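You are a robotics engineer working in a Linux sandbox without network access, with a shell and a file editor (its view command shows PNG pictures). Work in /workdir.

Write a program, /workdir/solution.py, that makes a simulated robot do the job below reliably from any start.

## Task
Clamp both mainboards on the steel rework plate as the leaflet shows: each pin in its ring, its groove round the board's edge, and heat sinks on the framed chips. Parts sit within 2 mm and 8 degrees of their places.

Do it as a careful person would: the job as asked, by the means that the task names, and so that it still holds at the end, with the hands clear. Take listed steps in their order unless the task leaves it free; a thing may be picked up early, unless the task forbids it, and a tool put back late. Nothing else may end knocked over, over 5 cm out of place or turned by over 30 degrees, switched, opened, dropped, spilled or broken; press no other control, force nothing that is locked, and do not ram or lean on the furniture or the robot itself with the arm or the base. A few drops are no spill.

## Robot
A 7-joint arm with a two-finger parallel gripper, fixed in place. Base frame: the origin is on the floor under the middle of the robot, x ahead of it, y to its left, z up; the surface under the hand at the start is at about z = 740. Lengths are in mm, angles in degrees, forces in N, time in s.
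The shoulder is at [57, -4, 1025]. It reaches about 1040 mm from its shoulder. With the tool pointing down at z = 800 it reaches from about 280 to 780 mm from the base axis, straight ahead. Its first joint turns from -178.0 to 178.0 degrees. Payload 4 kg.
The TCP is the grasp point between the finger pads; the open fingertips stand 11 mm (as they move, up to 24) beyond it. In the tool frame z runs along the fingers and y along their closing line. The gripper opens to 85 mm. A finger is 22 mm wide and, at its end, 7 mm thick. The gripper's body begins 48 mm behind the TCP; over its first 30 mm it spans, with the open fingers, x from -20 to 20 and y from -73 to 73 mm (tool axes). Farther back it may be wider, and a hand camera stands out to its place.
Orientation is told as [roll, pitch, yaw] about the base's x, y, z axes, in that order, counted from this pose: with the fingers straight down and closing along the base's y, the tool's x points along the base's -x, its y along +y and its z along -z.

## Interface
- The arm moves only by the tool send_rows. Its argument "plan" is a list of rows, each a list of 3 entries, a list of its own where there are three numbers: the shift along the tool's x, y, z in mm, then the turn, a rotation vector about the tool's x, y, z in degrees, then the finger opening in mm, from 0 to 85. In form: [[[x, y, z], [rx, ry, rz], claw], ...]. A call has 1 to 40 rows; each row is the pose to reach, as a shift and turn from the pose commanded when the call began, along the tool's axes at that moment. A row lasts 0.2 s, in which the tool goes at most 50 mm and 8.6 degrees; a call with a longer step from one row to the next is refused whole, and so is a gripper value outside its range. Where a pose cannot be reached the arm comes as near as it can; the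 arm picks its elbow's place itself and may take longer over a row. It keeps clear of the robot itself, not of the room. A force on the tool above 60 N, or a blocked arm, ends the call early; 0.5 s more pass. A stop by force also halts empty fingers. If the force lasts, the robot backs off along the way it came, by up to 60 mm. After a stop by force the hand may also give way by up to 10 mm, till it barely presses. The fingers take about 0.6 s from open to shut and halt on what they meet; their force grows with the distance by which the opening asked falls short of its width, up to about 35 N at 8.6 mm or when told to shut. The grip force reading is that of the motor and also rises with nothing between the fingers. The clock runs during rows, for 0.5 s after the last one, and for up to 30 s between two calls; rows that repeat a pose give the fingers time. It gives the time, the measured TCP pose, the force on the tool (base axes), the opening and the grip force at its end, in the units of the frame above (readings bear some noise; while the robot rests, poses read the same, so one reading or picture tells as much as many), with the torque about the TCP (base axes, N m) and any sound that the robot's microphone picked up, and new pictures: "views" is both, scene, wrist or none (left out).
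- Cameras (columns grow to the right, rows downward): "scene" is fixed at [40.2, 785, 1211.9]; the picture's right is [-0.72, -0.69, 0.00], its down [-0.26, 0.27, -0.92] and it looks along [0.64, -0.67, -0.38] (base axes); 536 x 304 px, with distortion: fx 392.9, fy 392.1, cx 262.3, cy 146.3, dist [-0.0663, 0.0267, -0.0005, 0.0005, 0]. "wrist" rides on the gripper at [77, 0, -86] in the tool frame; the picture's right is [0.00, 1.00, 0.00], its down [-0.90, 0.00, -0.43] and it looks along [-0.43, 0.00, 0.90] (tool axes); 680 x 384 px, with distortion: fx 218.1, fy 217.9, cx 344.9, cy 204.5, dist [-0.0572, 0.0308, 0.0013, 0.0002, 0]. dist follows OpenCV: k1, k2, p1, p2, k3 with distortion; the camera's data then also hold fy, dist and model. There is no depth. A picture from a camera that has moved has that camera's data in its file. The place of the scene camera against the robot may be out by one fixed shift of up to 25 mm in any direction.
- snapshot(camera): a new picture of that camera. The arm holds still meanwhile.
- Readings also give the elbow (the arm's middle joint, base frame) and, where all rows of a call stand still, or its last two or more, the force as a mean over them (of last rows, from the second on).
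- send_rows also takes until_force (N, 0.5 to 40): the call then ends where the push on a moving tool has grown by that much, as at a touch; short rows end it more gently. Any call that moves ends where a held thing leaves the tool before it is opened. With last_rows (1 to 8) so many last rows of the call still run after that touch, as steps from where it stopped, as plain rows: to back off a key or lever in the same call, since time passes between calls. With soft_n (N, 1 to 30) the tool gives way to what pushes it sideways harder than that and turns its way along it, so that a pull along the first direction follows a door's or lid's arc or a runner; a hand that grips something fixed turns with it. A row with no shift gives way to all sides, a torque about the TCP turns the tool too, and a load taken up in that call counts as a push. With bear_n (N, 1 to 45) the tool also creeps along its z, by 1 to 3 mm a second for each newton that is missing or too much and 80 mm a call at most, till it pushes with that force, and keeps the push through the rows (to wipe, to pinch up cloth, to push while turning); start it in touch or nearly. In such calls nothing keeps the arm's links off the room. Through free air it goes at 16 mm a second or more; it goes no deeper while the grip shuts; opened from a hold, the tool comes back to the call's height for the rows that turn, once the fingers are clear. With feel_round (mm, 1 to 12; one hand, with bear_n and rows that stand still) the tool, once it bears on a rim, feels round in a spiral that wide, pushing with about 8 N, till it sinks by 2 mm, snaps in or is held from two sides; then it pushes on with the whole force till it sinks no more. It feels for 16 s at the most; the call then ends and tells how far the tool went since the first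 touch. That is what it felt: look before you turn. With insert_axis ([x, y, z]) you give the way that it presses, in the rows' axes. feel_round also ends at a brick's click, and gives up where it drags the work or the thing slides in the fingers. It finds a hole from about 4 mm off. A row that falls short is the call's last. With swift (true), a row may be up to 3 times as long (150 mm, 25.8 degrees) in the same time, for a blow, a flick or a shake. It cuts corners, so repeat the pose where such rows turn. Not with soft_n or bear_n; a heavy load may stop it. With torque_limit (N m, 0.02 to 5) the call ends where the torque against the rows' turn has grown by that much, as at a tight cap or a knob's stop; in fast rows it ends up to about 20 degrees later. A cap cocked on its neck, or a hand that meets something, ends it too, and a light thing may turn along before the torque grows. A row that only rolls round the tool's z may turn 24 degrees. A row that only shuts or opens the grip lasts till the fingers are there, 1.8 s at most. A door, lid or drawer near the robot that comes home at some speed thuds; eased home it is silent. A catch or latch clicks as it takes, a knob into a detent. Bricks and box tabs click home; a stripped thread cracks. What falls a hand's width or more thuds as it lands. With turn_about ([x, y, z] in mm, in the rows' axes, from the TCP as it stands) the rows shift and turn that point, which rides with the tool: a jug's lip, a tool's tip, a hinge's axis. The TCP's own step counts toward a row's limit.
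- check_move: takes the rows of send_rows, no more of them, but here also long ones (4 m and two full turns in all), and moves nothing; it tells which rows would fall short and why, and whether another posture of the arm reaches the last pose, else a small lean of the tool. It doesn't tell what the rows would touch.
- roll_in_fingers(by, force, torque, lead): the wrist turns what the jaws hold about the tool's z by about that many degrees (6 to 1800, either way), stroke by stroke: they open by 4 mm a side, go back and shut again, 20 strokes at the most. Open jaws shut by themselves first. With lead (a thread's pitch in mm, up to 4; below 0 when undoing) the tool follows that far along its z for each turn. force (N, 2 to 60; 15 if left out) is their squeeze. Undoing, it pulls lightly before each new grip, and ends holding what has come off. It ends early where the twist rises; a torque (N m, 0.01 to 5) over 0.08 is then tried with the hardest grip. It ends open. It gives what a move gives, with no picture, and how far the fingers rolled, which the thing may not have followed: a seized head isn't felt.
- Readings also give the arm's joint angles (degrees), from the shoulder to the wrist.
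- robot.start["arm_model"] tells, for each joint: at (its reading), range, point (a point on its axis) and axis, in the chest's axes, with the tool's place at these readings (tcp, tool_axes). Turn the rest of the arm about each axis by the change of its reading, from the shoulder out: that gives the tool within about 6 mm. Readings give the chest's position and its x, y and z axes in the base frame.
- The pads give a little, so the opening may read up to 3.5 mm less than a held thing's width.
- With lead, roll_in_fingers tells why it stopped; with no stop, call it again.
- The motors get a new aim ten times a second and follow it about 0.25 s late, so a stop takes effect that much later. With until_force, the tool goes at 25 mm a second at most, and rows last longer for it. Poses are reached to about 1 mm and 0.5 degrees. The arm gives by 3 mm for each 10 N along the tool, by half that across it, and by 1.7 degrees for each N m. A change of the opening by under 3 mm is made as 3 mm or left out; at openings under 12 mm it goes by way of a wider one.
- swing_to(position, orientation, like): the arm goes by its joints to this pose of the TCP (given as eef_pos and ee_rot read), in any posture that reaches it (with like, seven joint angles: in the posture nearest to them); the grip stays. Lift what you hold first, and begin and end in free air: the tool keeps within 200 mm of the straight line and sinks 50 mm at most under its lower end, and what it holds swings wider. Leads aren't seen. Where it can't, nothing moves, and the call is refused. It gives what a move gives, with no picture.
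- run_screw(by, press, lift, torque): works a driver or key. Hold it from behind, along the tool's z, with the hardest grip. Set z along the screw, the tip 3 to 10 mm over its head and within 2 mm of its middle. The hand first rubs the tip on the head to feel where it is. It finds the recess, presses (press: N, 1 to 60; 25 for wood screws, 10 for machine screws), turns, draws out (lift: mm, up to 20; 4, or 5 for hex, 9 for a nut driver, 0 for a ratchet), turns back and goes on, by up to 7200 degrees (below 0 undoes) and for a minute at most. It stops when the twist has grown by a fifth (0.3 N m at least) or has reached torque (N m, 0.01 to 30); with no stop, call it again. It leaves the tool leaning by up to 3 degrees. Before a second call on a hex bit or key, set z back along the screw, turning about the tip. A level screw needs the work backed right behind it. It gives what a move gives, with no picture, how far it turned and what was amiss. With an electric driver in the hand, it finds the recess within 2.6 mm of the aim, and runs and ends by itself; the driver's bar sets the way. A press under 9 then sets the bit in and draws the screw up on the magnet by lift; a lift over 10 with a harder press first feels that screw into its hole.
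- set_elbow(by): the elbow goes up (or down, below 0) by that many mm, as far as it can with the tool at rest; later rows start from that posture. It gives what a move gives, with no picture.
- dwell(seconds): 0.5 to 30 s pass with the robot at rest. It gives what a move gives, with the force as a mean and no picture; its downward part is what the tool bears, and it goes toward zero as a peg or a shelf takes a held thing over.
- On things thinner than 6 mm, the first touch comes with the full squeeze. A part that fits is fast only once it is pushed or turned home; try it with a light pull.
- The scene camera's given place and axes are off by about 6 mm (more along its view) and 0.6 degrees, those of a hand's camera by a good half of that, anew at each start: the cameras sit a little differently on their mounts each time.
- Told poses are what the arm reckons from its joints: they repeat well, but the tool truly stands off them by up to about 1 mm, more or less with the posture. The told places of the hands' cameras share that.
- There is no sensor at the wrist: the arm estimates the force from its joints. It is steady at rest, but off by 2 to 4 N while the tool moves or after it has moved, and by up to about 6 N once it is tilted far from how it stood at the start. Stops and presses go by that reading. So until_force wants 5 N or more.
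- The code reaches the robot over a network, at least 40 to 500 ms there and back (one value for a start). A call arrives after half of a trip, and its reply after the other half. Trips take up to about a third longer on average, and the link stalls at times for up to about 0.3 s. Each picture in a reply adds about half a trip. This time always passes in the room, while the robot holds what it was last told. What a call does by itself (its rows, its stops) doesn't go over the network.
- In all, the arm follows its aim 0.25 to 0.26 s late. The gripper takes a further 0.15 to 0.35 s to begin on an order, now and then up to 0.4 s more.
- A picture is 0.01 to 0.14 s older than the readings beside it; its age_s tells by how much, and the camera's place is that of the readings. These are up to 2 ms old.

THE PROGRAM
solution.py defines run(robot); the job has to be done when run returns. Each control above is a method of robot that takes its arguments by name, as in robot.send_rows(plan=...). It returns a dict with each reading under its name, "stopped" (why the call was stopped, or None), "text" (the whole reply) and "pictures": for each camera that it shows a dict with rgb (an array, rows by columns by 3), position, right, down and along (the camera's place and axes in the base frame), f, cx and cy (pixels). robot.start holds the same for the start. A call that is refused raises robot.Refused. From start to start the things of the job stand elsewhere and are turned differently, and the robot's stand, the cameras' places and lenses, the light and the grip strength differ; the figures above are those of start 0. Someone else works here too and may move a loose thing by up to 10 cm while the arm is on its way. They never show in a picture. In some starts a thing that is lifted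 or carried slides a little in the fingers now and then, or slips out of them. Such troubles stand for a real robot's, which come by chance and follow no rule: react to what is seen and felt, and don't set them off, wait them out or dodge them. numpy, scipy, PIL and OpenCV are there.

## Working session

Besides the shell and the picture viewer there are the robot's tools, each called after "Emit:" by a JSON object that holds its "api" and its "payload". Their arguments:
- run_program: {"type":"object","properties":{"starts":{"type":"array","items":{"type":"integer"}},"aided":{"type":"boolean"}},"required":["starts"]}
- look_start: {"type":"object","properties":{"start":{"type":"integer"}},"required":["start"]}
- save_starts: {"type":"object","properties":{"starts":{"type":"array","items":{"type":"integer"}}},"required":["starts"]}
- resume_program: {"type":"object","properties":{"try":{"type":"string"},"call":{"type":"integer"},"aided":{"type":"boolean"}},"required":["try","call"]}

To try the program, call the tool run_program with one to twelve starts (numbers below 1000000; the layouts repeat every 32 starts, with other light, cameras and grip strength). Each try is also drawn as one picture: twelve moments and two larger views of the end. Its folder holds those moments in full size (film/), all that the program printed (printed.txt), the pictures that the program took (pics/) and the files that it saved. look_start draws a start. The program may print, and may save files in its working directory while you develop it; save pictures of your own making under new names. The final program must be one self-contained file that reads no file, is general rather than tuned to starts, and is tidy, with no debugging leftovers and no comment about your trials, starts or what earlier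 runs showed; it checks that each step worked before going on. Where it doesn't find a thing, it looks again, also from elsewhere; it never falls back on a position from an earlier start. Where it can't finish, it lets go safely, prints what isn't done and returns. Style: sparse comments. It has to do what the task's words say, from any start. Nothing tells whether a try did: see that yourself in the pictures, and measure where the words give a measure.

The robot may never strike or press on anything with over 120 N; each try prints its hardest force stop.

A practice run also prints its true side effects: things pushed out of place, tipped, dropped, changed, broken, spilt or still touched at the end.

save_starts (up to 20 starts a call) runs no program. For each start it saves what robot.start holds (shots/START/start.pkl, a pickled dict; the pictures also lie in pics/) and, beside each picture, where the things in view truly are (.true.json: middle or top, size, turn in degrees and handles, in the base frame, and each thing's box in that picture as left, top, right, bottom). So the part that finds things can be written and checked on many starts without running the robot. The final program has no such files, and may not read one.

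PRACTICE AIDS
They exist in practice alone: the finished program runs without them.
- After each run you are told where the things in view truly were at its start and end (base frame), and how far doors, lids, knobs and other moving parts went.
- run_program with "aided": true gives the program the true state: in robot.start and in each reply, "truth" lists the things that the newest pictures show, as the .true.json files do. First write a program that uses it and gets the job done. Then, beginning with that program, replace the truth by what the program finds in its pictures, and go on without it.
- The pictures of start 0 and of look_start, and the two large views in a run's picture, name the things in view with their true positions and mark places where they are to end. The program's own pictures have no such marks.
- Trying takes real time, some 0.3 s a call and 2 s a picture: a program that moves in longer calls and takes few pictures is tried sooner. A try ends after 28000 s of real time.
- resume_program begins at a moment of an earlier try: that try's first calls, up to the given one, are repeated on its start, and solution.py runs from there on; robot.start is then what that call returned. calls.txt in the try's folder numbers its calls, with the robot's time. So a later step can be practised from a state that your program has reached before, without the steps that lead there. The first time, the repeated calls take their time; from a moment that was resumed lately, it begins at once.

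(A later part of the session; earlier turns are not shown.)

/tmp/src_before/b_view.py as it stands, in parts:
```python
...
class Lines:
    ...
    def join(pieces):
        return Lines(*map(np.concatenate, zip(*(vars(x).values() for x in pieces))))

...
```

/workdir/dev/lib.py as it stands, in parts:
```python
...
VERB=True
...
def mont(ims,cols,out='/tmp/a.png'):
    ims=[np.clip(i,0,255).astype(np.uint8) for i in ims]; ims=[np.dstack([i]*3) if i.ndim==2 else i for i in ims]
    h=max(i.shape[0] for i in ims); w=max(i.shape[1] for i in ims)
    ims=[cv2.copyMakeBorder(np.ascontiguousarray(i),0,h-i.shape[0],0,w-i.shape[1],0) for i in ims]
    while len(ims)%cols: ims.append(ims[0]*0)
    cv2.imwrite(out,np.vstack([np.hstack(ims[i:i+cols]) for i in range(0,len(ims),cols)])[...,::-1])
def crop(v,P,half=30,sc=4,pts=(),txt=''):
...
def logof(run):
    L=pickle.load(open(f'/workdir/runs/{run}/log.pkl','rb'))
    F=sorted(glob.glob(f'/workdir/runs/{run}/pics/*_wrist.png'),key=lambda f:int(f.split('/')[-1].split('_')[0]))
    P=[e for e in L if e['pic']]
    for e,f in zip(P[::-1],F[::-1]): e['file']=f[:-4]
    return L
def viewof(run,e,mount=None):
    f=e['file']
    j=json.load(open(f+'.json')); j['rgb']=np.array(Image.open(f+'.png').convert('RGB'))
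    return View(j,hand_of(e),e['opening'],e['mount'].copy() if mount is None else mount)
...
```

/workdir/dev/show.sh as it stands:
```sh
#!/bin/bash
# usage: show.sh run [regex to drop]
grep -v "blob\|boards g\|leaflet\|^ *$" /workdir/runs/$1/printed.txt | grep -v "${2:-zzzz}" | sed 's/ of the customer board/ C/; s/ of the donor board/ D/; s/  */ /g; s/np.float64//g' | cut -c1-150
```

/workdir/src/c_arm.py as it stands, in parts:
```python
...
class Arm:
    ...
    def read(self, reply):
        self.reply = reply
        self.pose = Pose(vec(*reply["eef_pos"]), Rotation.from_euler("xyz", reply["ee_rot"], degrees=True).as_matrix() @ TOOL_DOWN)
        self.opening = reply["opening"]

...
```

View /workdir/runs/013_start16/film.png

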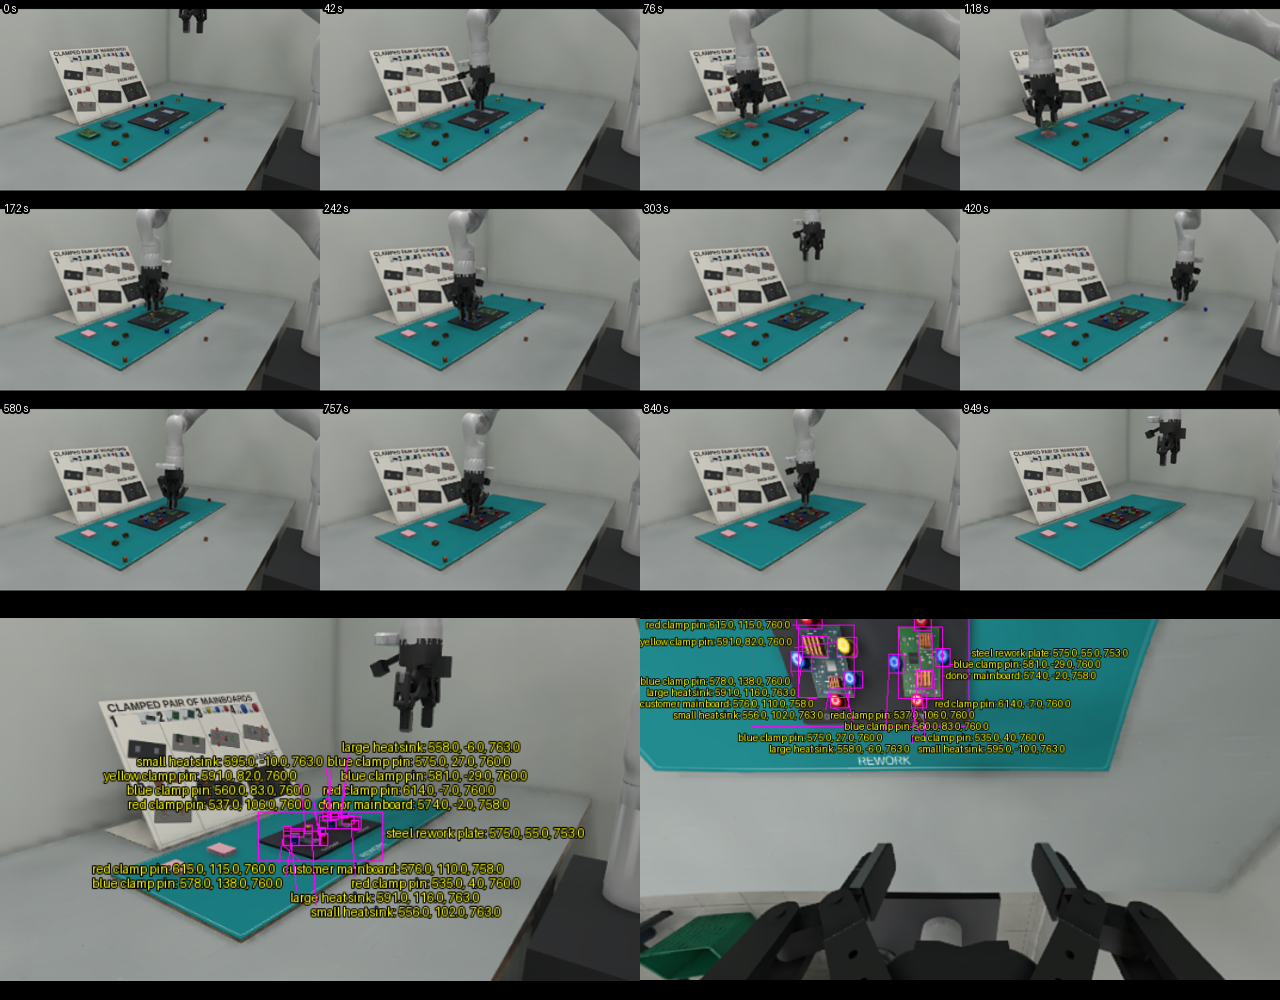

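```bash
cd /workdir; dev/show.sh 013_start16 "audit\|plate moved\|==.*False\|in sight\|gripped\|plan" | sed -n '/^\[220/,$p' | cut -c1-110; dev/show.sh 013_start16 | sed -n '/^\[149/,/^\[153/p;/^\[165/,/^\[173/p;/^\[223/,/^\[226.*==/p' | cut -c1-120
```

```text
[220 547] gauge in hand [-0.07 -0. 0.13] error [0.41 0.33 0. ] [ 0.2 -0. -0.16] share 1.00
[226 560] AMISS blue pin D
[226 560] == blue pin D blue 15.0 [581.45 -18.49 759.8 ] True
[232 572] gauge in hand [-0.34 0.56 -0.03] error [ 8.83 1.16 27.57] [-0. -0. 0.18] share 1.00
[235 579] feel 0.07 0.07 [-1.1, -0.9, 5.9]
[235 579] gauge in hand [ 0.31 -0.1 0.48] error [ 7.79 0.02 -0. ] [-0. -0. 0.29] share 1.00
[237 583] gauge in hand [-0.05 0.36 -0.73] error [ 0.63 0.4 -0. ] [-0. -0. 0.19] share 1.00
[243 596] recognise red 15.0 [ 516.28 -251.47 753.77] up [0. 0. 1.] miss 0.24/0.26 margin 1.20 views 2
[243 596] == red pin D red 15.0 [ 516.28 -251.47 753.77] True
[248 609] gauge in hand [ 0.05 -0.35 0. ] error [ 7.78 -0.31 27.48] [-0. -0.2 -0.17] share 1.00
[251 616] feel -0.72 -0.72 [-0.6, -0.3, 5.5]
[251 616] gauge in hand [ 0.48 -0.29 -0.34] error [ 7.27 -0.32 -0. ] [ 0.1 -0.2 -0.22] share 1.00
[253 620] gauge in hand [-0.12 0.1 -0.06] error [0.35 0.22 0. ] [ 0.1 -0.2 -0.25] share 1.00
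[260 635] recognise copper 16.0 [560.33 267.47 751.27] up [-0. 0. 1.] miss 0.15/0.21 margin 3.60 views 3
[260 635] == large heat sink C copper 16.0 [560.33 267.47 751.27] True
[265 646] gauge in hand [ 5.06 0.37 -0.01] error [-4.23 -0.58 21.71] [ 0.1 -0.1 -0.2] share 0.88
[268 652] feel -0.18 -0.28 [-1.1, 0.2, 3.3]
[268 652] gauge in hand [-4.29 0.03 -0.06] error [ 6.13 -1.16 1.2 ] [ 0.2 -0.1 -0.18] share 0.84
[269 657] sank 1.50 [-1.2, -0.9, 4.2]
[269 657] gauge in hand [-0.15 0. -0.28] error [-0.59 0.04 -0. ] [ 0.1 -0.1 -0.16] share 0.76
[276 672] recognise copper 11.0 [351.08 131.52 745.27] up [0. 0. 1.] miss 0.20/0.21 margin 1.46 views 3
[276 672] == small heat sink C copper 11.0 [351.08 131.52 745.27] True
[281 687] gauge in hand [ 0.16 -0.65 0. ] error [-1.67 0.09 21.49] [-0. 0.1 0.37] share 0.64
[284 693] feel -0.81 -0.81 [0.4, 0.2, 5.4]
[284 693] gauge in hand [-0. 0.39 -0.5 ] error [-1.6 1.88 1.2 ] [ 0. 0.1 -0.14] share 0.81
[285 696] sank 1.40 [0.9, 1.1, 4.2]
[285 696] gauge in hand [-0.28 -0.11 -0.24] error [-0.1 -0.29 -0. ] [ 0. -0. -0.16] share 0.86
[291 709] AMISS blue pin C
[291 709] == blue pin C blue 15.0 [561.32 89.34 759.81] True
[296 720] gauge in hand [-0.48 0.49 -0.04] error [ 7.22 2.94 27.38] [-0. -0.2 -0.69] share 1.00
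[299 726] feel 1.29 0.09 [-0.1, 0.0, 3.5]
[301 730] feel 0.09 0.09 [0.5, -0.6, 3.0]
[301 730] gauge in hand [ 0.16 -0.09 -0.03] error [ 7.45 0.26 -0. ] [-0. -0.2 -0.21] share 1.00
[303 734] gauge in hand [-0.56 -0.15 0.74] error [0.89 0.02 0. ] [-0. -0.2 -0.22] share 1.00
[309 748] AMISS yellow pin C
[309 748] == yellow pin C yellow 15.0 [590.55 93.05 759.88] True
[315 762] gauge in hand [-1.72 -0.24 0.15] error [ 6.56 0.42 27.71] [-0. -0.1 -0.14] share 0.92
[318 768] feel 0.21 0.21 [-1.4, -0.1, 4.5]
[318 768] gauge in hand [-0.01 -0.13 0.69] error [ 8.26 -0.04 -0. ] [ 0. -0.1 0.02] share 0.83
[320 772] gauge in hand [ 0.42 0.3 -0.13] error [ 0.5 -0.23 0. ] [-0. -0.1 -0.03] share 0.88
[327 790] recognise copper 16.0 [545.41 324.65 751.27] up [ 0. -0. 1.] miss 0.15/0.23 margin 3.83 views 3
[327 790] == large heat sink D copper 16.0 [545.41 324.65 751.27] True
[332 803] gauge in hand [ 0.09 -0.37 -0. ] error [-1.28 0.22 21.26] [-0.1 -0.1 0.37] share 0.65
[335 810] feel -0.44 -0.44 [-2.0, 0.7, 4.1]
[335 810] gauge in hand [-0.12 0. -0.18] error [-1.52 2.87 1.2 ] [-0.1 -0.1 -0.1] share 0.59
[336 813] sank 1.60 [-1.3, 1.1, 3.1]
[336 813] gauge in hand [ 0.27 0.11 -0.57] error [ 0.55 0.36 -0. ] [-0.2 -0.1 -0.22] share 0.59
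[343 828] recognise copper 11.0 [457.67 372.46 751.27] up [ 0. -0. 1.] miss 0.25/0.27 margin 1.31 views 3
[343 828] == small heat sink D copper 11.0 [457.67 372.46 751.27] True
[348 840] gauge in hand [ 1.55 -0.54 0. ] error [ 0.13 1.64 21.56] [ 0.1 -0. -0.03] share 0.61
[351 846] feel -0.14 -0.24 [-0.2, -0.5, 5.2]
[351 846] gauge in hand [-1.94 0.13 0.08] error [-1.92 -2.63 1.2 ] [0.1 0. 0.01] share 0.76
[352 850] sank 1.50 [-0.3, -0.7, 5.1]
[352 850] gauge in hand [ 0.68 0.21 -0.44] error [ 0.16 1.07 -0. ] [ 0.2 -0.1 -0.18] share 0.59
[358 864] AMISS red pin D
[358 864] == red pin D red 15.0 [615.93 3.95 759.96] True
Looking again: the plate is not where it was.
[368 885] feel -0.36 -0.56 [-1.0, 0.0, 4.4]
[374 900] plate [(array([574.78, 57.12, 751.77]), (90.0), (0.23)), (array([575.78, 55.12, 751.77]), (-91.0), (
[376 908] recognise red 15.0 [621.3 3.63 759.77] up [0. 0. 1.] miss 0.28/0.33 margin 1.20 views 2
[376 908] == red pin D red 15.0 [621.3 3.63 759.77] True
[381 918] gauge in hand [-0.18 -0.16 0. ] error [ 6.96 0.66 26.83] [-0.1 0.1 -0.02] share 1.00
[384 925] feel -0.37 -0.37 [-1.2, 1.0, 3.9]
[384 925] gauge in hand [ 0.63 -0.34 -0.29] error [ 8.96 0.26 -0. ] [-0.1 0.1 -0.03] share 1.00
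[386 929] gauge in hand [0.24 0.14 0.27] error [0.64 0.33 0. ] [-0.1 0.1 -0.01] share 1.00
Both boards are clamped and all heat sinks are in place.
[395 949] END
[149 376] plate moved [0.3 0.15 0.23] [ 0.02 -0.01 -0.03] share 0.50
[149 376] gauge in hand [-0.25 -0.11 0. ] error [ 7.14 -0.19 27.36] [ 0.1 0.1 -0.07] share 1.00
[152 382] feel -0.24 -0.24 [-1.4, -0.2, 4.0]
[152 382] plate moved [ 0.01 -0.29 0.19] [ 0.07 -0.02 -0.19] share 0.17
Looking again: the plate is not where it was.
[157 394] feel 0.19 0.19 [-0.6, 1.4, 5.7]
[163 410] plate moved [-0.42 -0.02 -0.13] [ 0.06 -0.09 -0.05] share 0.67
[163 410] == blue pin D blue 15.0 [ 432.25 -191.85 747.77] False
[165 416] recognise blue 15.0 [ 429.73 -194.42 747.77] up [-0. 0. 1.] miss 0.13/0.14 margin 1.20 views 2
[165 416] recognise blue 15.0 [ 429.73 -194.42 747.77] up [-0. 0. 1.] miss 0.13/0.14 margin 1.20 views 2
[165 416] == blue pin D blue 15.0 [ 429.73 -194.42 747.77] True
[165 416] == blue pin D blue 15.0 [ 429.73 -194.42 747.77] True
[165 416] plan [ 0. 0. 24.85] yaw -109 12 8
[165 416] plan [ 0. 0. 24.85] yaw -109 12 8
Looking again: no blue pin is where one was seen.
Looking again: no blue pin is where one was seen.
[174 443] plate moved [-0.04 -0.09 -0.1 ] [ 0.07 -0.04 0.04] share 0.65
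[174 443] plate moved [-0.04 -0.09 -0.1 ] [ 0.07 -0.04 0.04] share 0.65
[174 443] == blue pin D blue 15.0 [ 673.55 -259.12 753.77] False
[174 443] == blue pin D blue 15.0 [ 673.55 -259.12 753.77] False
[176 449] recognise blue 15.0 [ 673.04 -258.32 753.77] up [0. 0. 1.] miss 0.11/0.11 margin 1.20 views 2
[176 449] recognise blue 15.0 [ 673.04 -258.32 753.77] up [0. 0. 1.] miss 0.11/0.11 margin 1.20 views 2
[176 449] == blue pin D blue 15.0 [ 673.04 -258.32 753.77] True
[176 449] == blue pin D blue 15.0 [ 673.04 -258.32 753.77] True
[176 449] plan [ 0. 0. 24.85] yaw 13 12 8
[176 449] plan [ 0. 0. 24.85] yaw 13 12 8
[177 452] in sight 0.34
[177 452] in sight 0.34
[179 456] gripped 14.8 17.0 [ 0.6 -0.09 -0.09]
[179 456] gripped 14.8 17.0 [ 0.6 -0.09 -0.09]
[181 462] plate moved [0.77 0.14 0.09] [ 0.01 0. -0.16] share 0.91
[181 462] plate moved [0.77 0.14 0.09] [ 0.01 0. -0.16] share 0.91
[181 462] gauge in hand [ 1.47 0.44 -0.01] error [ 5.28 0.77 27.41] [-0.1 -0.2 -0.11] share 1.00
[181 462] gauge in hand [ 1.47 0.44 -0.01] error [ 5.28 0.77 27.41] [-0.1 -0.2 -0.11] share 1.00
[184 468] feel 1.82 1.72 [-1.8, 0.2, 5.2]
[184 468] feel 1.82 1.72 [-1.8, 0.2, 5.2]
[184 468] plate moved [-0.17 -0.09 0.24] [0.11 0.02 0.02] share 0.91
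[184 468] plate moved [-0.17 -0.09 0.24] [0.11 0.02 0.02] share 0.91
[184 468] gauge in hand [-0.81 -0.03 1.58] error [8.86 0.52 0. ] [-0.1 -0.2 -0.13] share 1.00
[184 468] gauge in hand [-0.81 -0.03 1.58] error [8.86 0.52 0. ] [-0.1 -0.2 -0.13] share 1.00
[186 472] plate moved [-0.02 0.3 0.02] [ 0.02 -0.01 -0.05] share 0.90
[186 472] plate moved [-0.02 0.3 0.02] [ 0.02 -0.01 -0.05] share 0.90
[186 472] gauge in hand [0.26 0.17 0.18] error [ 0.83 0.43 -0. ] [-0.1 -0.2 -0.08] share 1.00
[186 472] gauge in hand [0.26 0.17 0.18] error [ 0.83 0.43 -0. ] [-0.1 -0.2 -0.08] share 1.00
[189 477] plate moved [ 0.2 -0. 0.17] [ 0.09 -0.01 0.06] share 0.89
[189 477] plate moved [ 0.2 -0. 0.17] [ 0.09 -0.01 0.06] share 0.89
[190 479] plate moved [-0.05 -0.48 0.36] [0.01 0.08 0.09] share 0.92
[190 479] plate moved [-0.05 -0.48 0.36] [0.01 0.08 0.09] share 0.92
[190 479] audit donor board [ 0.12 0.09 -0.05] [-0.04 -0.34 -0.04] share 0.95
[190 479] audit donor board [ 0.12 0.09 -0.05] [-0.04 -0.34 -0.04] share 0.95
[190 479] audit blue pin D [1.04 0.48 0.05] [-0.1 -0.2 -0.08] share 1.00
[190 479] audit blue pin D [1.04 0.48 0.05] [-0.1 -0.2 -0.08] share 1.00
[190 479] == blue pin D blue 15.0 [ 340.46 -227.61 747.77] False
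[190 479] == blue pin D blue 15.0 [ 340.46 -227.61 747.77] False
[192 484] recognise blue 15.0 [ 337.7 -230.38 747.77] up [ 0. -0. 1.] miss 0.12/0.13 margin 1.20 views 2
[192 484] recognise blue 15.0 [ 337.7 -230.38 747.77] up [ 0. -0. 1.] miss 0.12/0.13 margin 1.20 views 2
[192 484] == blue pin D blue 15.0 [ 337.7 -230.38 747.77] True
[192 484] == blue pin D blue 15.0 [ 337.7 -230.38 747.77] True
[192 484] plan [ 0. 0. 24.85] yaw 54 12 8
[192 484] plan [ 0. 0. 24.85] yaw 54 12 8
[193 486] in sight 0.12
[193 486] in sight 0.12
[195 491] gripped 14.8 17.5 [0.25 0.2 0.11]
[195 491] gripped 14.8 17.5 [0.25 0.2 0.11]
[197 496] plate moved [-0.39 0.42 0.16] [-0.01 -0.07 -0.02] share 0.92
[197 496] plate moved [-0.39 0.42 0.16] [-0.01 -0.07 -0.02] share 0.92
[197 496] gauge in hand [-0.15 0.52 0. ] error [ 7.96 0.58 27.6 ] [-0. -0. 0.18] share 1.00
[197 496] gauge in hand [-0.15 0.52 0. ] error [ 7.96 0.58 27.6 ] [-0. -0. 0.18] share 1.00
[200 502] feel 0.10 0.00 [-1.6, 0.1, 4.7]
[200 502] feel 0.10 0.00 [-1.6, 0.1, 4.7]
[200 502] plate moved [ 0.33 -0.13 0.31] [ 0.04 -0.04 -0.11] share 0.92
[200 502] plate moved [ 0.33 -0.13 0.31] [ 0.04 -0.04 -0.11] share 0.92
[200 502] gauge in hand [-0.14 0.11 -0.13] error [ 8.32 -0.3 0. ] [-0. 0.1 0.29] share 1.00
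[200 502] gauge in hand [-0.14 0.11 -0.13] error [ 8.32 -0.3 0. ] [-0. 0.1 0.29] share 1.00
[202 506] plate moved [-0.1 0.09 0.08] [ 0.03 -0.03 -0.01] share 0.92
[202 506] plate moved [-0.1 0.09 0.08] [ 0.03 -0.03 -0.01] share 0.92
[202 506] gauge in hand [0.17 0.05 0.54] error [ 0.53 0.23 -0. ] [-0. -0. 0.3] share 1.00
[202 506] gauge in hand [0.17 0.05 0.54] error [ 0.53 0.23 -0. ] [-0. -0. 0.3] share 1.00
[205 512] plate moved [-0.09 -0.81 0.73] [-0.08 0.07 -0.01] share 0.87
[205 512] plate moved [-0.09 -0.81 0.73] [-0.08 0.07 -0.01] share 0.87
[206 514] plate moved [ 0.52 0.62 -0.17] [-0.08 -0.18 -0.05] share 0.91
[206 514] plate moved [ 0.52 0.62 -0.17] [-0.08 -0.18 -0.05] share 0.91
[206 514] audit donor board [ 0.17 -0.01 -0.06] [-0.05 0.08 0.05] share 0.97
[206 514] audit donor board [ 0.17 -0.01 -0.06] [-0.05 0.08 0.05] share 0.97
[206 514] audit blue pin D [1.07 0.53 0.01] [-0. -0. -0.08] share 1.00
[206 514] audit blue pin D [1.07 0.53 0.01] [-0. -0. -0.08] share 1.00
[206 514] audit blue pin D [0.57 0.1 0.03] [-0. -0. 0.3] share 1.00
[206 514] audit blue pin D [0.57 0.1 0.03] [-0. -0. 0.3] share 1.00
[206 514] == red pin D red 15.0 [673.57 -80.6 753.77] False
[206 514] == red pin D red 15.0 [673.57 -80.6 753.77] False
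[208 519] recognise red 15.0 [673.42 -81.47 753.77] up [-0. 0. 1.] miss 0.32/0.43 margin 1.20 views 2
[208 519] recognise red 15.0 [673.42 -81.47 753.77] up [-0. 0. 1.] miss 0.32/0.43 margin 1.20 views 2
[208 519] == red pin D red 15.0 [673.42 -81.47 753.77] True
[208 519] == red pin D red 15.0 [673.42 -81.47 753.77] True
[208 519] plan [ 0. 0. 24.85] yaw 6 12 8
[208 519] plan [ 0. 0. 24.85] yaw 6 12 8
[209 522] in sight 0.63
[209 522] in sight 0.63
[211 527] gripped 14.8 17.6 [ 0.45 0.28 -0.19]
[211 527] gripped 14.8 17.6 [ 0.45 0.28 -0.19]
[213 531] plate moved [-0.44 -0.12 0.04] [ 0.03 -0. 0.12] share 0.81
[213 531] plate moved [-0.44 -0.12 0.04] [ 0.03 -0. 0.12] share 0.81
[213 531] gauge in hand [-0.41 -0.51 0. ] error [ 7.49 0.39 27.64] [ 0.2 -0. -0.16] share 1.00
[213 531] gauge in hand [-0.41 -0.51 0. ] error [ 7.49 0.39 27.64] [ 0.2 -0. -0.16] share 1.00
[216 538] feel -0.86 -0.86 [-2.3, -0.3, 4.0]
[216 538] feel -0.86 -0.86 [-2.3, -0.3, 4.0]
[216 538] plate moved [ 0.67 -0.2 0.31] [ 0.02 -0.11 -0.2 ] share 0.85
[216 538] plate moved [ 0.67 -0.2 0.31] [ 0.02 -0.11 -0.2 ] share 0.85
[216 538] gauge in hand [ 0.82 0.19 -1.24] error [10.17 0.91 0. ] [ 0.2 -0.1 0.04] share 1.00
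[216 538] gauge in hand [ 0.82 0.19 -1.24] error [10.17 0.91 0. ] [ 0.2 -0.1 0.04] share 1.00
[218 542] plate moved [-0.39 0.21 0.27] [ 0.06 -0.11 -0. ] share 0.82
[218 542] plate moved [-0.39 0.21 0.27] [ 0.06 -0.11 -0. ] share 0.82
[218 542] gauge in hand [ 0.18 -0.05 0.21] error [1.3 0.14 0. ] [0.2 0. 0.04] share 1.00
[218 542] gauge in hand [ 0.18 -0.05 0.21] error [1.3 0.14 0. ] [0.2 0. 0.04] share 1.00
[219 544] plate moved [-0.05 -0.09 0.21] [ 0.04 -0.09 -0.01] share 0.82
[219 544] plate moved [-0.05 -0.09 0.21] [ 0.04 -0.09 -0.01] share 0.82
[219 544] gauge in hand [-0.2 0.02 0.1 ] error [ 1.2 0.18 -0. ] [0.2 0. 0.05] share 1.00
[219 544] gauge in hand [-0.2 0.02 0.1 ] error [ 1.2 0.18 -0. ] [0.2 0. 0.05] share 1.00
[220 547] plate moved [0.09 0.18 0.18] [-0.08 -0.07 0.21] share 0.79
[220 547] plate moved [0.09 0.18 0.18] [-0.08 -0.07 0.21] share 0.79
[220 547] gauge in hand [-0.07 -0. 0.13] error [0.41 0.33 0. ] [ 0.2 -0. -0.16] share 1.00
[220 547] gauge in hand [-0.07 -0. 0.13] error [0.41 0.33 0. ] [ 0.2 -0. -0.16] share 1.00
[223 552] plate moved [ 0.21 -0.7 0.17] [ 0.01 0.02 -0.13] share 0.88
[223 552] plate moved [ 0.21 -0.7 0.17] [ 0.01 0.02 -0.13] share 0.88
[223 552] plate moved [ 0.21 -0.7 0.17] [ 0.01 0.02 -0.13] share 0.88
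[224 555] plate moved [-0.14 0.19 0.29] [-0.19 -0. 0.03] share 0.90
[224 555] plate moved [-0.14 0.19 0.29] [-0.19 -0. 0.03] share 0.90
[224 555] plate moved [-0.14 0.19 0.29] [-0.19 -0. 0.03] share 0.90
[224 555] audit donor board [ 0.1 -0.03 -0.08] [ 0.16 -0.17 -0.12] share 0.99
[224 555] audit donor board [ 0.1 -0.03 -0.08] [ 0.16 -0.17 -0.12] share 0.99
[224 555] audit donor board [ 0.1 -0.03 -0.08] [ 0.16 -0.17 -0.12] share 0.99
[224 555] audit blue pin D [ 1.21 0.56 -0. ] [-0. -0. -0.08] share 1.00
[224 555] audit blue pin D [ 1.21 0.56 -0. ] [-0. -0. -0.08] share 1.00
[224 555] audit blue pin D [ 1.21 0.56 -0. ] [-0. -0. -0.08] share 1.00
[224 555] audit blue pin D [ 0.55 -0.01 0.02] [0. 0. 0.3] share 1.00
[224 555] audit blue pin D [ 0.55 -0.01 0.02] [0. 0. 0.3] share 1.00
[224 555] audit blue pin D [ 0.55 -0.01 0.02] [0. 0. 0.3] share 1.00
[224 555] audit red pin D [0.51 0.47 0.11] [ 0.2 -0. -0.16] share 0.96
[224 555] audit red pin D [0.51 0.47 0.11] [ 0.2 -0. -0.16] share 0.96
[224 555] audit red pin D [0.51 0.47 0.11] [ 0.2 -0. -0.16] share 0.96
[225 558] plate moved [ 0.11 0.5 -0.09] [-0.02 -0.16 -0.04] share 0.86
[225 558] plate moved [ 0.11 0.5 -0.09] [-0.02 -0.16 -0.04] share 0.86
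[225 558] plate moved [ 0.11 0.5 -0.09] [-0.02 -0.16 -0.04] share 0.86
[226 560] plate moved [-0.19 -0.43 -0.07] [-0.01 0.03 0.1 ] share 0.89
[226 560] plate moved [-0.19 -0.43 -0.07] [-0.01 0.03 0.1 ] share 0.89
[226 560] plate moved [-0.19 -0.43 -0.07] [-0.01 0.03 0.1 ] share 0.89
[226 560] audit blue pin D [1.16 0.56 0.03] [-0. -0. -0.08] share 1.00
< truncated lines 215-468 >
[324 780] audit customer board [-0.27 0.11 -0.1 ] [-0.24 -0.64 -0.02] share 0.80
[324 780] audit customer board [-0.27 0.11 -0.1 ] [-0.24 -0.64 -0.02] share 0.80
[324 780] audit blue pin C [0.38 0.19 0.02] [ 0. -0. 0.11] share 1.00
[324 780] audit blue pin C [0.38 0.19 0.02] [ 0. -0. 0.11] share 1.00
[324 780] audit red pin C [ 0.59 -0.31 -0.04] [ 0. 0. -0.06] share 1.00
[324 780] audit red pin C [ 0.59 -0.31 -0.04] [ 0. 0. -0.06] share 1.00
[324 780] audit red pin C [0.3 0.26 0.04] [-0. 0. -0.22] share 1.00
[324 780] audit red pin C [0.3 0.26 0.04] [-0. 0. -0.22] share 1.00
[324 780] audit large heat sink C [-0. -0.49 -0.4 ] [-0.41 0.43 -0.33] share 0.74
[324 780] audit large heat sink C [-0. -0.49 -0.4 ] [-0.41 0.43 -0.33] share 0.74
[324 780] audit small heat sink C [-0.25 -0.11 -0.32] [ 0.14 -1.2 -0.21] share 0.91
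[324 780] audit small heat sink C [-0.25 -0.11 -0.32] [ 0.14 -1.2 -0.21] share 0.91
[324 780] audit blue pin C [ 0.36 -0.03 0.04] [ 0. 0. -0.22] share 1.00
[324 780] audit blue pin C [ 0.36 -0.03 0.04] [ 0. 0. -0.22] share 1.00
[324 780] audit yellow pin C [ 0.68 -0.28 -0.05] [-0. -0.1 -0.03] share 1.00
[324 780] audit yellow pin C [ 0.68 -0.28 -0.05] [-0. -0.1 -0.03] share 1.00
[324 780] == large heat sink D copper 16.0 [545.38 324.11 753.77] False
[324 780] == large heat sink D copper 16.0 [545.38 324.11 753.77] False
[327 790] recognise copper 16.0 [545.41 324.65 751.27] up [ 0. -0. 1.] miss 0.15/0.23 margin 3.83 views 3
[327 790] recognise copper 16.0 [545.41 324.65 751.27] up [ 0. -0. 1.] miss 0.15/0.23 margin 3.83 views 3
[327 790] == large heat sink D copper 16.0 [545.41 324.65 751.27] True
[327 790] == large heat sink D copper 16.0 [545.41 324.65 751.27] True
[327 790] plan [ 0. 0. 24.82] yaw 93 12 8
[327 790] plan [ 0. 0. 24.82] yaw 93 12 8
[328 793] in sight 0.30
[328 793] in sight 0.30
[330 797] gripped 16.1 17.8 [-0.23 -0.32 -0.41]
[330 797] gripped 16.1 17.8 [-0.23 -0.32 -0.41]
[332 803] plate moved [0.68 0.59 0.31] [ 0.01 -0.03 -0.04] share 0.87
[332 803] plate moved [0.68 0.59 0.31] [ 0.01 -0.03 -0.04] share 0.87
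[332 803] gauge in hand [ 0.09 -0.37 -0. ] error [-1.28 0.22 21.26] [-0.1 -0.1 0.37] share 0.65
[332 803] gauge in hand [ 0.09 -0.37 -0. ] error [-1.28 0.22 21.26] [-0.1 -0.1 0.37] share 0.65
[335 810] feel -0.44 -0.44 [-2.0, 0.7, 4.1]
[335 810] feel -0.44 -0.44 [-2.0, 0.7, 4.1]
[335 810] plate moved [ 0.16 -0.33 0.11] [ 0.04 0.02 -0.03] share 0.88
[335 810] plate moved [ 0.16 -0.33 0.11] [ 0.04 0.02 -0.03] share 0.88
[335 810] gauge in hand [-0.12 0. -0.18] error [-1.52 2.87 1.2 ] [-0.1 -0.1 -0.1] share 0.59
[335 810] gauge in hand [-0.12 0. -0.18] error [-1.52 2.87 1.2 ] [-0.1 -0.1 -0.1] share 0.59
[336 813] sank 1.60 [-1.3, 1.1, 3.1]
[336 813] sank 1.60 [-1.3, 1.1, 3.1]
[336 813] plate moved [-0.09 0.1 0.28] [0.02 0.02 0.01] share 0.84
[336 813] plate moved [-0.09 0.1 0.28] [0.02 0.02 0.01] share 0.84
[336 813] gauge in hand [ 0.27 0.11 -0.57] error [ 0.55 0.36 -0. ] [-0.2 -0.1 -0.22] share 0.59
[336 813] gauge in hand [ 0.27 0.11 -0.57] error [ 0.55 0.36 -0. ] [-0.2 -0.1 -0.22] share 0.59
[339 818] plate moved [-0.08 -0.02 0.28] [ 0.1 0.08 -0.04] share 0.70
[339 818] plate moved [-0.08 -0.02 0.28] [ 0.1 0.08 -0.04] share 0.70
[340 821] plate moved [-0.11 0.02 0.23] [-0.03 -0.01 0.06] share 0.73
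[340 821] plate moved [-0.11 0.02 0.23] [-0.03 -0.01 0.06] share 0.73
[340 821] audit donor board [ 0.49 -0.12 -0.07] [ 0.17 -0.07 -0.44] share 0.97
[340 821] audit donor board [ 0.49 -0.12 -0.07] [ 0.17 -0.07 -0.44] share 0.97
[340 821] audit blue pin D [ 0.63 -0.01 0.07] [-0. -0. 0.3] share 1.00
[340 821] audit blue pin D [ 0.63 -0.01 0.07] [-0. -0. 0.3] share 1.00
[340 821] audit red pin D [0.49 0.56 0.1 ] [-0. 0. -0.16] share 1.00
[340 821] audit red pin D [0.49 0.56 0.1 ] [-0. 0. -0.16] share 1.00
[340 821] audit blue pin D [0.67 0.38 0.06] [-0. 0. 0.19] share 1.00
[340 821] audit blue pin D [0.67 0.38 0.06] [-0. 0. 0.19] share 1.00
[340 821] audit red pin D [0.42 0.13 0.03] [-0. 0. -0.25] share 1.00
[340 821] audit red pin D [0.42 0.13 0.03] [-0. 0. -0.25] share 1.00
[340 821] audit large heat sink D [ 0.36 -0.45 -0.47] [-0.31 0.15 0.49] share 0.98
[340 821] audit large heat sink D [ 0.36 -0.45 -0.47] [-0.31 0.15 0.49] share 0.98
[340 821] == small heat sink D copper 11.0 [457.2 372.84 753.77] False
[340 821] == small heat sink D copper 11.0 [457.2 372.84 753.77] False
[343 828] recognise copper 11.0 [457.67 372.46 751.27] up [ 0. -0. 1.] miss 0.25/0.27 margin 1.31 views 3
[343 828] recognise copper 11.0 [457.67 372.46 751.27] up [ 0. -0. 1.] miss 0.25/0.27 margin 1.31 views 3
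[343 828] == small heat sink D copper 11.0 [457.67 372.46 751.27] True
[343 828] == small heat sink D copper 11.0 [457.67 372.46 751.27] True
[343 828] plan [ 0. 0. 26.7] yaw 48 12 2
[343 828] plan [ 0. 0. 26.7] yaw 48 12 2
[344 830] in sight 0.31
[344 830] in sight 0.31
[346 835] gripped 10.8 17.1 [0.04 0.28 0.27]
[346 835] gripped 10.8 17.1 [0.04 0.28 0.27]
[348 840] plate moved [-0.09 0.23 0.24] [0.05 0.02 0.04] share 0.89
[348 840] plate moved [-0.09 0.23 0.24] [0.05 0.02 0.04] share 0.89
[348 840] gauge in hand [ 1.55 -0.54 0. ] error [ 0.13 1.64 21.56] [ 0.1 -0. -0.03] share 0.61
[348 840] gauge in hand [ 1.55 -0.54 0. ] error [ 0.13 1.64 21.56] [ 0.1 -0. -0.03] share 0.61
[351 846] feel -0.14 -0.24 [-0.2, -0.5, 5.2]
[351 846] feel -0.14 -0.24 [-0.2, -0.5, 5.2]
[351 846] plate moved [ 0.15 -0.13 -0.04] [ 0.04 0.05 -0.04] share 0.85
[351 846] plate moved [ 0.15 -0.13 -0.04] [ 0.04 0.05 -0.04] share 0.85
[351 846] gauge in hand [-1.94 0.13 0.08] error [-1.92 -2.63 1.2 ] [0.1 0. 0.01] share 0.76
[351 846] gauge in hand [-1.94 0.13 0.08] error [-1.92 -2.63 1.2 ] [0.1 0. 0.01] share 0.76
[352 850] sank 1.50 [-0.3, -0.7, 5.1]
[352 850] sank 1.50 [-0.3, -0.7, 5.1]
[352 850] plate moved [0.16 0.29 0.15] [-0.12 0.04 0.18] share 0.75
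[352 850] plate moved [0.16 0.29 0.15] [-0.12 0.04 0.18] share 0.75
[352 850] gauge in hand [ 0.68 0.21 -0.44] error [ 0.16 1.07 -0. ] [ 0.2 -0.1 -0.18] share 0.59
[352 850] gauge in hand [ 0.68 0.21 -0.44] error [ 0.16 1.07 -0. ] [ 0.2 -0.1 -0.18] share 0.59
[355 856] plate moved [-0.15 -0.73 0.32] [-0.04 0.1 -0.22] share 0.69
[355 856] plate moved [-0.15 -0.73 0.32] [-0.04 0.1 -0.22] share 0.69
[356 858] plate moved [-0.04 0.43 0.29] [-0.06 -0. 0.08] share 0.73
[356 858] plate moved [-0.04 0.43 0.29] [-0.06 -0. 0.08] share 0.73
[356 858] audit donor board [0.66 0.35 0.09] [ 0.3 -0.03 -0.4 ] share 0.94
[356 858] audit donor board [0.66 0.35 0.09] [ 0.3 -0.03 -0.4 ] share 0.94
[356 858] audit blue pin D [0.62 0.07 0.21] [ 0. -0. 0.3] share 1.00
[356 858] audit blue pin D [0.62 0.07 0.21] [ 0. -0. 0.3] share 1.00
[356 858] audit red pin D [ 3.41 -0.14 0.32] [-0. 0. -0.16] share 1.00
[356 858] audit red pin D [ 3.41 -0.14 0.32] [-0. 0. -0.16] share 1.00
[356 858] audit blue pin D [0.67 0.34 0.22] [0. 0. 0.19] share 1.00
[356 858] audit blue pin D [0.67 0.34 0.22] [0. 0. 0.19] share 1.00
[356 858] audit red pin D [0.45 0.14 0.09] [-0. -0. -0.25] share 1.00
[356 858] audit red pin D [0.45 0.14 0.09] [-0. -0. -0.25] share 1.00
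[356 858] audit large heat sink D [-0.01 0.49 -0.38] [-0.33 0.4 0.8 ] share 0.98
[356 858] audit large heat sink D [-0.01 0.49 -0.38] [-0.33 0.4 0.8 ] share 0.98
[356 858] audit small heat sink D [ 0.1 0.58 -0.17] [ 0.27 -0.02 -0.25] share 0.91
[356 858] audit small heat sink D [ 0.1 0.58 -0.17] [ 0.27 -0.02 -0.25] share 0.91
[357 861] plate moved [ 0.18 0.43 -0.02] [-0.01 -0.16 -0.02] share 0.73
[357 861] plate moved [ 0.18 0.43 -0.02] [-0.01 -0.16 -0.02] share 0.73
[358 864] plate moved [-0.2 -0.16 0.39] [ 0.02 0.11 -0.05] share 0.78
[358 864] plate moved [-0.2 -0.16 0.39] [ 0.02 0.11 -0.05] share 0.78
[358 864] audit red pin D [ 3.48 -0.13 0.2 ] [-0. 0. -0.16] share 1.00
[358 864] audit red pin D [ 3.48 -0.13 0.2 ] [-0. 0. -0.16] share 1.00
[358 864] AMISS red pin D
[358 864] AMISS red pin D
[358 864] == red pin D red 15.0 [615.93 3.95 759.96] True
[358 864] == red pin D red 15.0 [615.93 3.95 759.96] True
[358 864] plan [ 0. 0. 26.35] yaw 15 12 8
[358 864] plan [ 0. 0. 26.35] yaw 15 12 8
[361 872] gripped 14.8 17.6 [0.07 0.39 0.61]
[361 872] gripped 14.8 17.6 [0.07 0.39 0.61]
[364 878] plate moved [ 1.2 0.43 -0.14] [ 0.04 0.02 -0.84] share 0.18
[364 878] plate moved [ 1.2 0.43 -0.14] [ 0.04 0.02 -0.84] share 0.18
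Looking again: the plate is not where it was.
Looking again: the plate is not where it was.
[368 885] feel -0.36 -0.56 [-1.0, 0.0, 4.4]
[368 885] feel -0.36 -0.56 [-1.0, 0.0, 4.4]
[374 900] plate moved [ 3.16 1.86 -0.13] [ 0.16 0.11 -1.38] share 0.17
[374 900] plate moved [ 3.16 1.86 -0.13] [ 0.16 0.11 -1.38] share 0.17
[374 900] plate [(array([574.78, 57.12, 751.77]), (90.0), (0.23)), (array([575.78, 55.12, 751.77]), (-91.0), (0.62))]
[374 900] plate [(array([574.78, 57.12, 751.77]), (90.0), (0.23)), (array([575.78, 55.12, 751.77]), (-91.0), (0.62))]
[374 900] plate moved [-0.13 -0.53 -0.14] [0.06 0.02 0.22] share 0.63
[374 900] plate moved [-0.13 -0.53 -0.14] [0.06 0.02 0.22] share 0.63
[374 900] == red pin D red 15.0 [622.48 7.19 759.77] False
[374 900] == red pin D red 15.0 [622.48 7.19 759.77] False
[376 908] recognise red 15.0 [621.3 3.63 759.77] up [0. 0. 1.] miss 0.28/0.33 margin 1.20 views 2
[376 908] recognise red 15.0 [621.3 3.63 759.77] up [0. 0. 1.] miss 0.28/0.33 margin 1.20 views 2
[376 908] == red pin D red 15.0 [621.3 3.63 759.77] True
[376 908] == red pin D red 15.0 [621.3 3.63 759.77] True
[376 908] plan [ 0. 0. 24.85] yaw -4 12 8
[376 908] plan [ 0. 0. 24.85] yaw -4 12 8
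[377 911] in sight 1.04
[377 911] in sight 1.04
[379 915] gripped 14.8 17.6 [0.1 0.03 0.11]
[379 915] gripped 14.8 17.6 [0.1 0.03 0.11]
[381 918] plate moved [0.94 0.36 0.42] [0.1 0.02 0.15] share 0.79
[381 918] plate moved [0.94 0.36 0.42] [0.1 0.02 0.15] share 0.79
[381 918] gauge in hand [-0.18 -0.16 0. ] error [ 6.96 0.66 26.83] [-0.1 0.1 -0.02] share 1.00
[381 918] gauge in hand [-0.18 -0.16 0. ] error [ 6.96 0.66 26.83] [-0.1 0.1 -0.02] share 1.00
[384 925] feel -0.37 -0.37 [-1.2, 1.0, 3.9]
[384 925] feel -0.37 -0.37 [-1.2, 1.0, 3.9]
[384 925] plate moved [-0.15 0.23 0.31] [ 0.05 -0.04 0.01] share 0.72
[384 925] plate moved [-0.15 0.23 0.31] [ 0.05 -0.04 0.01] share 0.72
[384 925] gauge in hand [ 0.63 -0.34 -0.29] error [ 8.96 0.26 -0. ] [-0.1 0.1 -0.03] share 1.00
[384 925] gauge in hand [ 0.63 -0.34 -0.29] error [ 8.96 0.26 -0. ] [-0.1 0.1 -0.03] share 1.00
[386 929] plate moved [ 0.18 -0.02 0.27] [ 0.04 -0.02 -0.02] share 0.70
[386 929] plate moved [ 0.18 -0.02 0.27] [ 0.04 -0.02 -0.02] share 0.70
[386 929] gauge in hand [0.24 0.14 0.27] error [0.64 0.33 0. ] [-0.1 0.1 -0.01] share 1.00
[386 929] gauge in hand [0.24 0.14 0.27] error [0.64 0.33 0. ] [-0.1 0.1 -0.01] share 1.00
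[389 935] plate moved [-0.16 -0.89 0.37] [-0.1 0.1 -0.1] share 0.64
[389 935] plate moved [-0.16 -0.89 0.37] [-0.1 0.1 -0.1] share 0.64
[390 938] plate moved [-0.33 0.4 0.24] [0. 0.01 0.11] share 0.77
[390 938] plate moved [-0.33 0.4 0.24] [0. 0.01 0.11] share 0.77
[390 938] audit donor board [ 0.46 -0.2 0.13] [ 0.37 -0.2 -0.21] share 0.97
[390 938] audit donor board [ 0.46 -0.2 0.13] [ 0.37 -0.2 -0.21] share 0.97
[390 938] audit blue pin D [0.65 0.02 0.18] [0. 0. 0.3] share 1.00
[390 938] audit blue pin D [0.65 0.02 0.18] [0. 0. 0.3] share 1.00
[390 938] audit blue pin D [0.52 0.38 0.27] [-0. -0. 0.19] share 1.00
[390 938] audit blue pin D [0.52 0.38 0.27] [-0. -0. 0.19] share 1.00
[390 938] audit red pin D [0.33 0.1 0.12] [-0. 0. -0.25] share 1.00
[390 938] audit red pin D [0.33 0.1 0.12] [-0. 0. -0.25] share 1.00
[390 938] audit large heat sink D [ 0.06 -0.53 -0.39] [ 0.28 -0.07 0.3 ] share 0.96
[390 938] audit large heat sink D [ 0.06 -0.53 -0.39] [ 0.28 -0.07 0.3 ] share 0.96
[390 938] audit small heat sink D [-0.01 -0.74 -0.18] [0.04 0.02 0.05] share 0.88
[390 938] audit small heat sink D [-0.01 -0.74 -0.18] [0.04 0.02 0.05] share 0.88
[390 938] audit red pin D [0.64 0.17 0.33] [-0.1 0.1 -0.01] share 1.00
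[390 938] audit red pin D [0.64 0.17 0.33] [-0.1 0.1 -0.01] share 1.00
[391 940] plate moved [-0.12 -0.01 0.17] [ 0.06 -0.06 0.05] share 0.78
[391 940] plate moved [-0.12 -0.01 0.17] [ 0.06 -0.06 0.05] share 0.78
[392 942] plate moved [-0.03 0.11 0.09] [0.08 0.08 0.03] share 0.82
[392 942] plate moved [-0.03 0.11 0.09] [0.08 0.08 0.03] share 0.82
[392 942] audit customer board [-0.18 0.03 0.03] [-0.03 -0.09 -0.08] share 0.98
[392 942] audit customer board [-0.18 0.03 0.03] [-0.03 -0.09 -0.08] share 0.98
[392 942] audit blue pin C [0.38 0.2 0.01] [-0. -0. 0.11] share 1.00
[392 942] audit blue pin C [0.38 0.2 0.01] [-0. -0. 0.11] share 1.00
[392 942] audit red pin C [ 0.55 -0.46 -0.03] [ 0. 0. -0.06] share 1.00
[392 942] audit red pin C [ 0.55 -0.46 -0.03] [ 0. 0. -0.06] share 1.00
[392 942] audit red pin C [0.28 0.27 0.04] [ 0. -0. -0.22] share 1.00
[392 942] audit red pin C [0.28 0.27 0.04] [ 0. -0. -0.22] share 1.00
[392 942] audit large heat sink C [ 0.44 -0.61 -0.47] [-0.48 -0.1 -0.39] share 0.89
[392 942] audit large heat sink C [ 0.44 -0.61 -0.47] [-0.48 -0.1 -0.39] share 0.89
[392 942] audit small heat sink C [ 0.19 -0.16 -0.46] [-0.46 -0.53 0.03] share 0.88
[392 942] audit small heat sink C [ 0.19 -0.16 -0.46] [-0.46 -0.53 0.03] share 0.88
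[392 942] audit blue pin C [0.36 0. 0.07] [-0. -0. -0.22] share 1.00
[392 942] audit blue pin C [0.36 0. 0.07] [-0. -0. -0.22] share 1.00
[392 942] audit yellow pin C [ 0.84 -0.27 -0.06] [-0. 0. -0.03] share 1.00
[392 942] audit yellow pin C [ 0.84 -0.27 -0.06] [-0. 0. -0.03] share 1.00
[393 944] plate moved [ 0.29 -0.03 0.21] [ 0.16 0.01 -0.07] share 0.86
[393 944] plate moved [ 0.29 -0.03 0.21] [ 0.16 0.01 -0.07] share 0.86
[394 947] plate moved [ 0.05 -0.17 0.52] [ 0.08 0.06 -0.06] share 0.75
[394 947] plate moved [ 0.05 -0.17 0.52] [ 0.08 0.06 -0.06] share 0.75
[394 947] audit donor board [ 0.49 -0.1 0.04] [-0.11 -0.11 -0.05] share 1.00
[394 947] audit donor board [ 0.49 -0.1 0.04] [-0.11 -0.11 -0.05] share 1.00
[394 947] audit blue pin D [0.64 0.04 0.16] [0. 0. 0.3] share 1.00
[394 947] audit blue pin D [0.64 0.04 0.16] [0. 0. 0.3] share 1.00
[394 947] audit blue pin D [0.58 0.36 0.15] [-0. 0. 0.19] share 1.00
[394 947] audit blue pin D [0.58 0.36 0.15] [-0. 0. 0.19] share 1.00
[394 947] audit red pin D [0.39 0.13 0.23] [-0. -0. -0.25] share 1.00
[394 947] audit red pin D [0.39 0.13 0.23] [-0. -0. -0.25] share 1.00
[394 947] audit large heat sink D [ 0.24 -0.07 -0.37] [ 0.24 -0.4 -0.11] share 0.96
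[394 947] audit large heat sink D [ 0.24 -0.07 -0.37] [ 0.24 -0.4 -0.11] share 0.96
[394 947] audit small heat sink D [ 0.31 -0.32 -0.31] [-0.22 0. 0.06] share 0.95
[394 947] audit small heat sink D [ 0.31 -0.32 -0.31] [-0.22 0. 0.06] share 0.95
[394 947] audit red pin D [0.65 0.15 0.12] [ 0. -0. -0.01] share 1.00
[394 947] audit red pin D [0.65 0.15 0.12] [ 0. -0. -0.01] share 1.00
Both boards are clamped and all heat sinks are in place.
Both boards are clamped and all heat sinks are in place.
[395 949] END
[395 949] END
```

```bash
cd /workdir; python3 - <<'E'
exec(open('dev/lib.py').read()); VERB=False
run='013_start16'; L=logof(run); last=None; out=[]
for e in L:
    for t in e.get('truth',[]) if e['pic'] else []:
        if 'plate' in t['name']:
            k=(t['centre'][0],t['centre'][1],t['yaw'])
            if k!=last: out.append('%d:%d,%d,%d'%(e['call'],*k))
            last=k
print(' '.join(out))
E2={e['call']:e for e in L if e['pic']}
ims=[crop(viewof(run,E2[c]),(675,-36,754),38,3.4,txt=str(c)) for c in (115,116,121,122,127,128)]
a=np.hstack(ims)
b=np.hstack([cv2.resize(viewof(run,E2[c]).rgb,None,fx=1.13,fy=1.13) for c in (152,265)])
mont([a,b],1)
E
```

```text
2:575,65,-90 296:572,65,-90 299:572,65,-89 318:573,65,-89 364:574,55,-91 368:575,55,-91
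```

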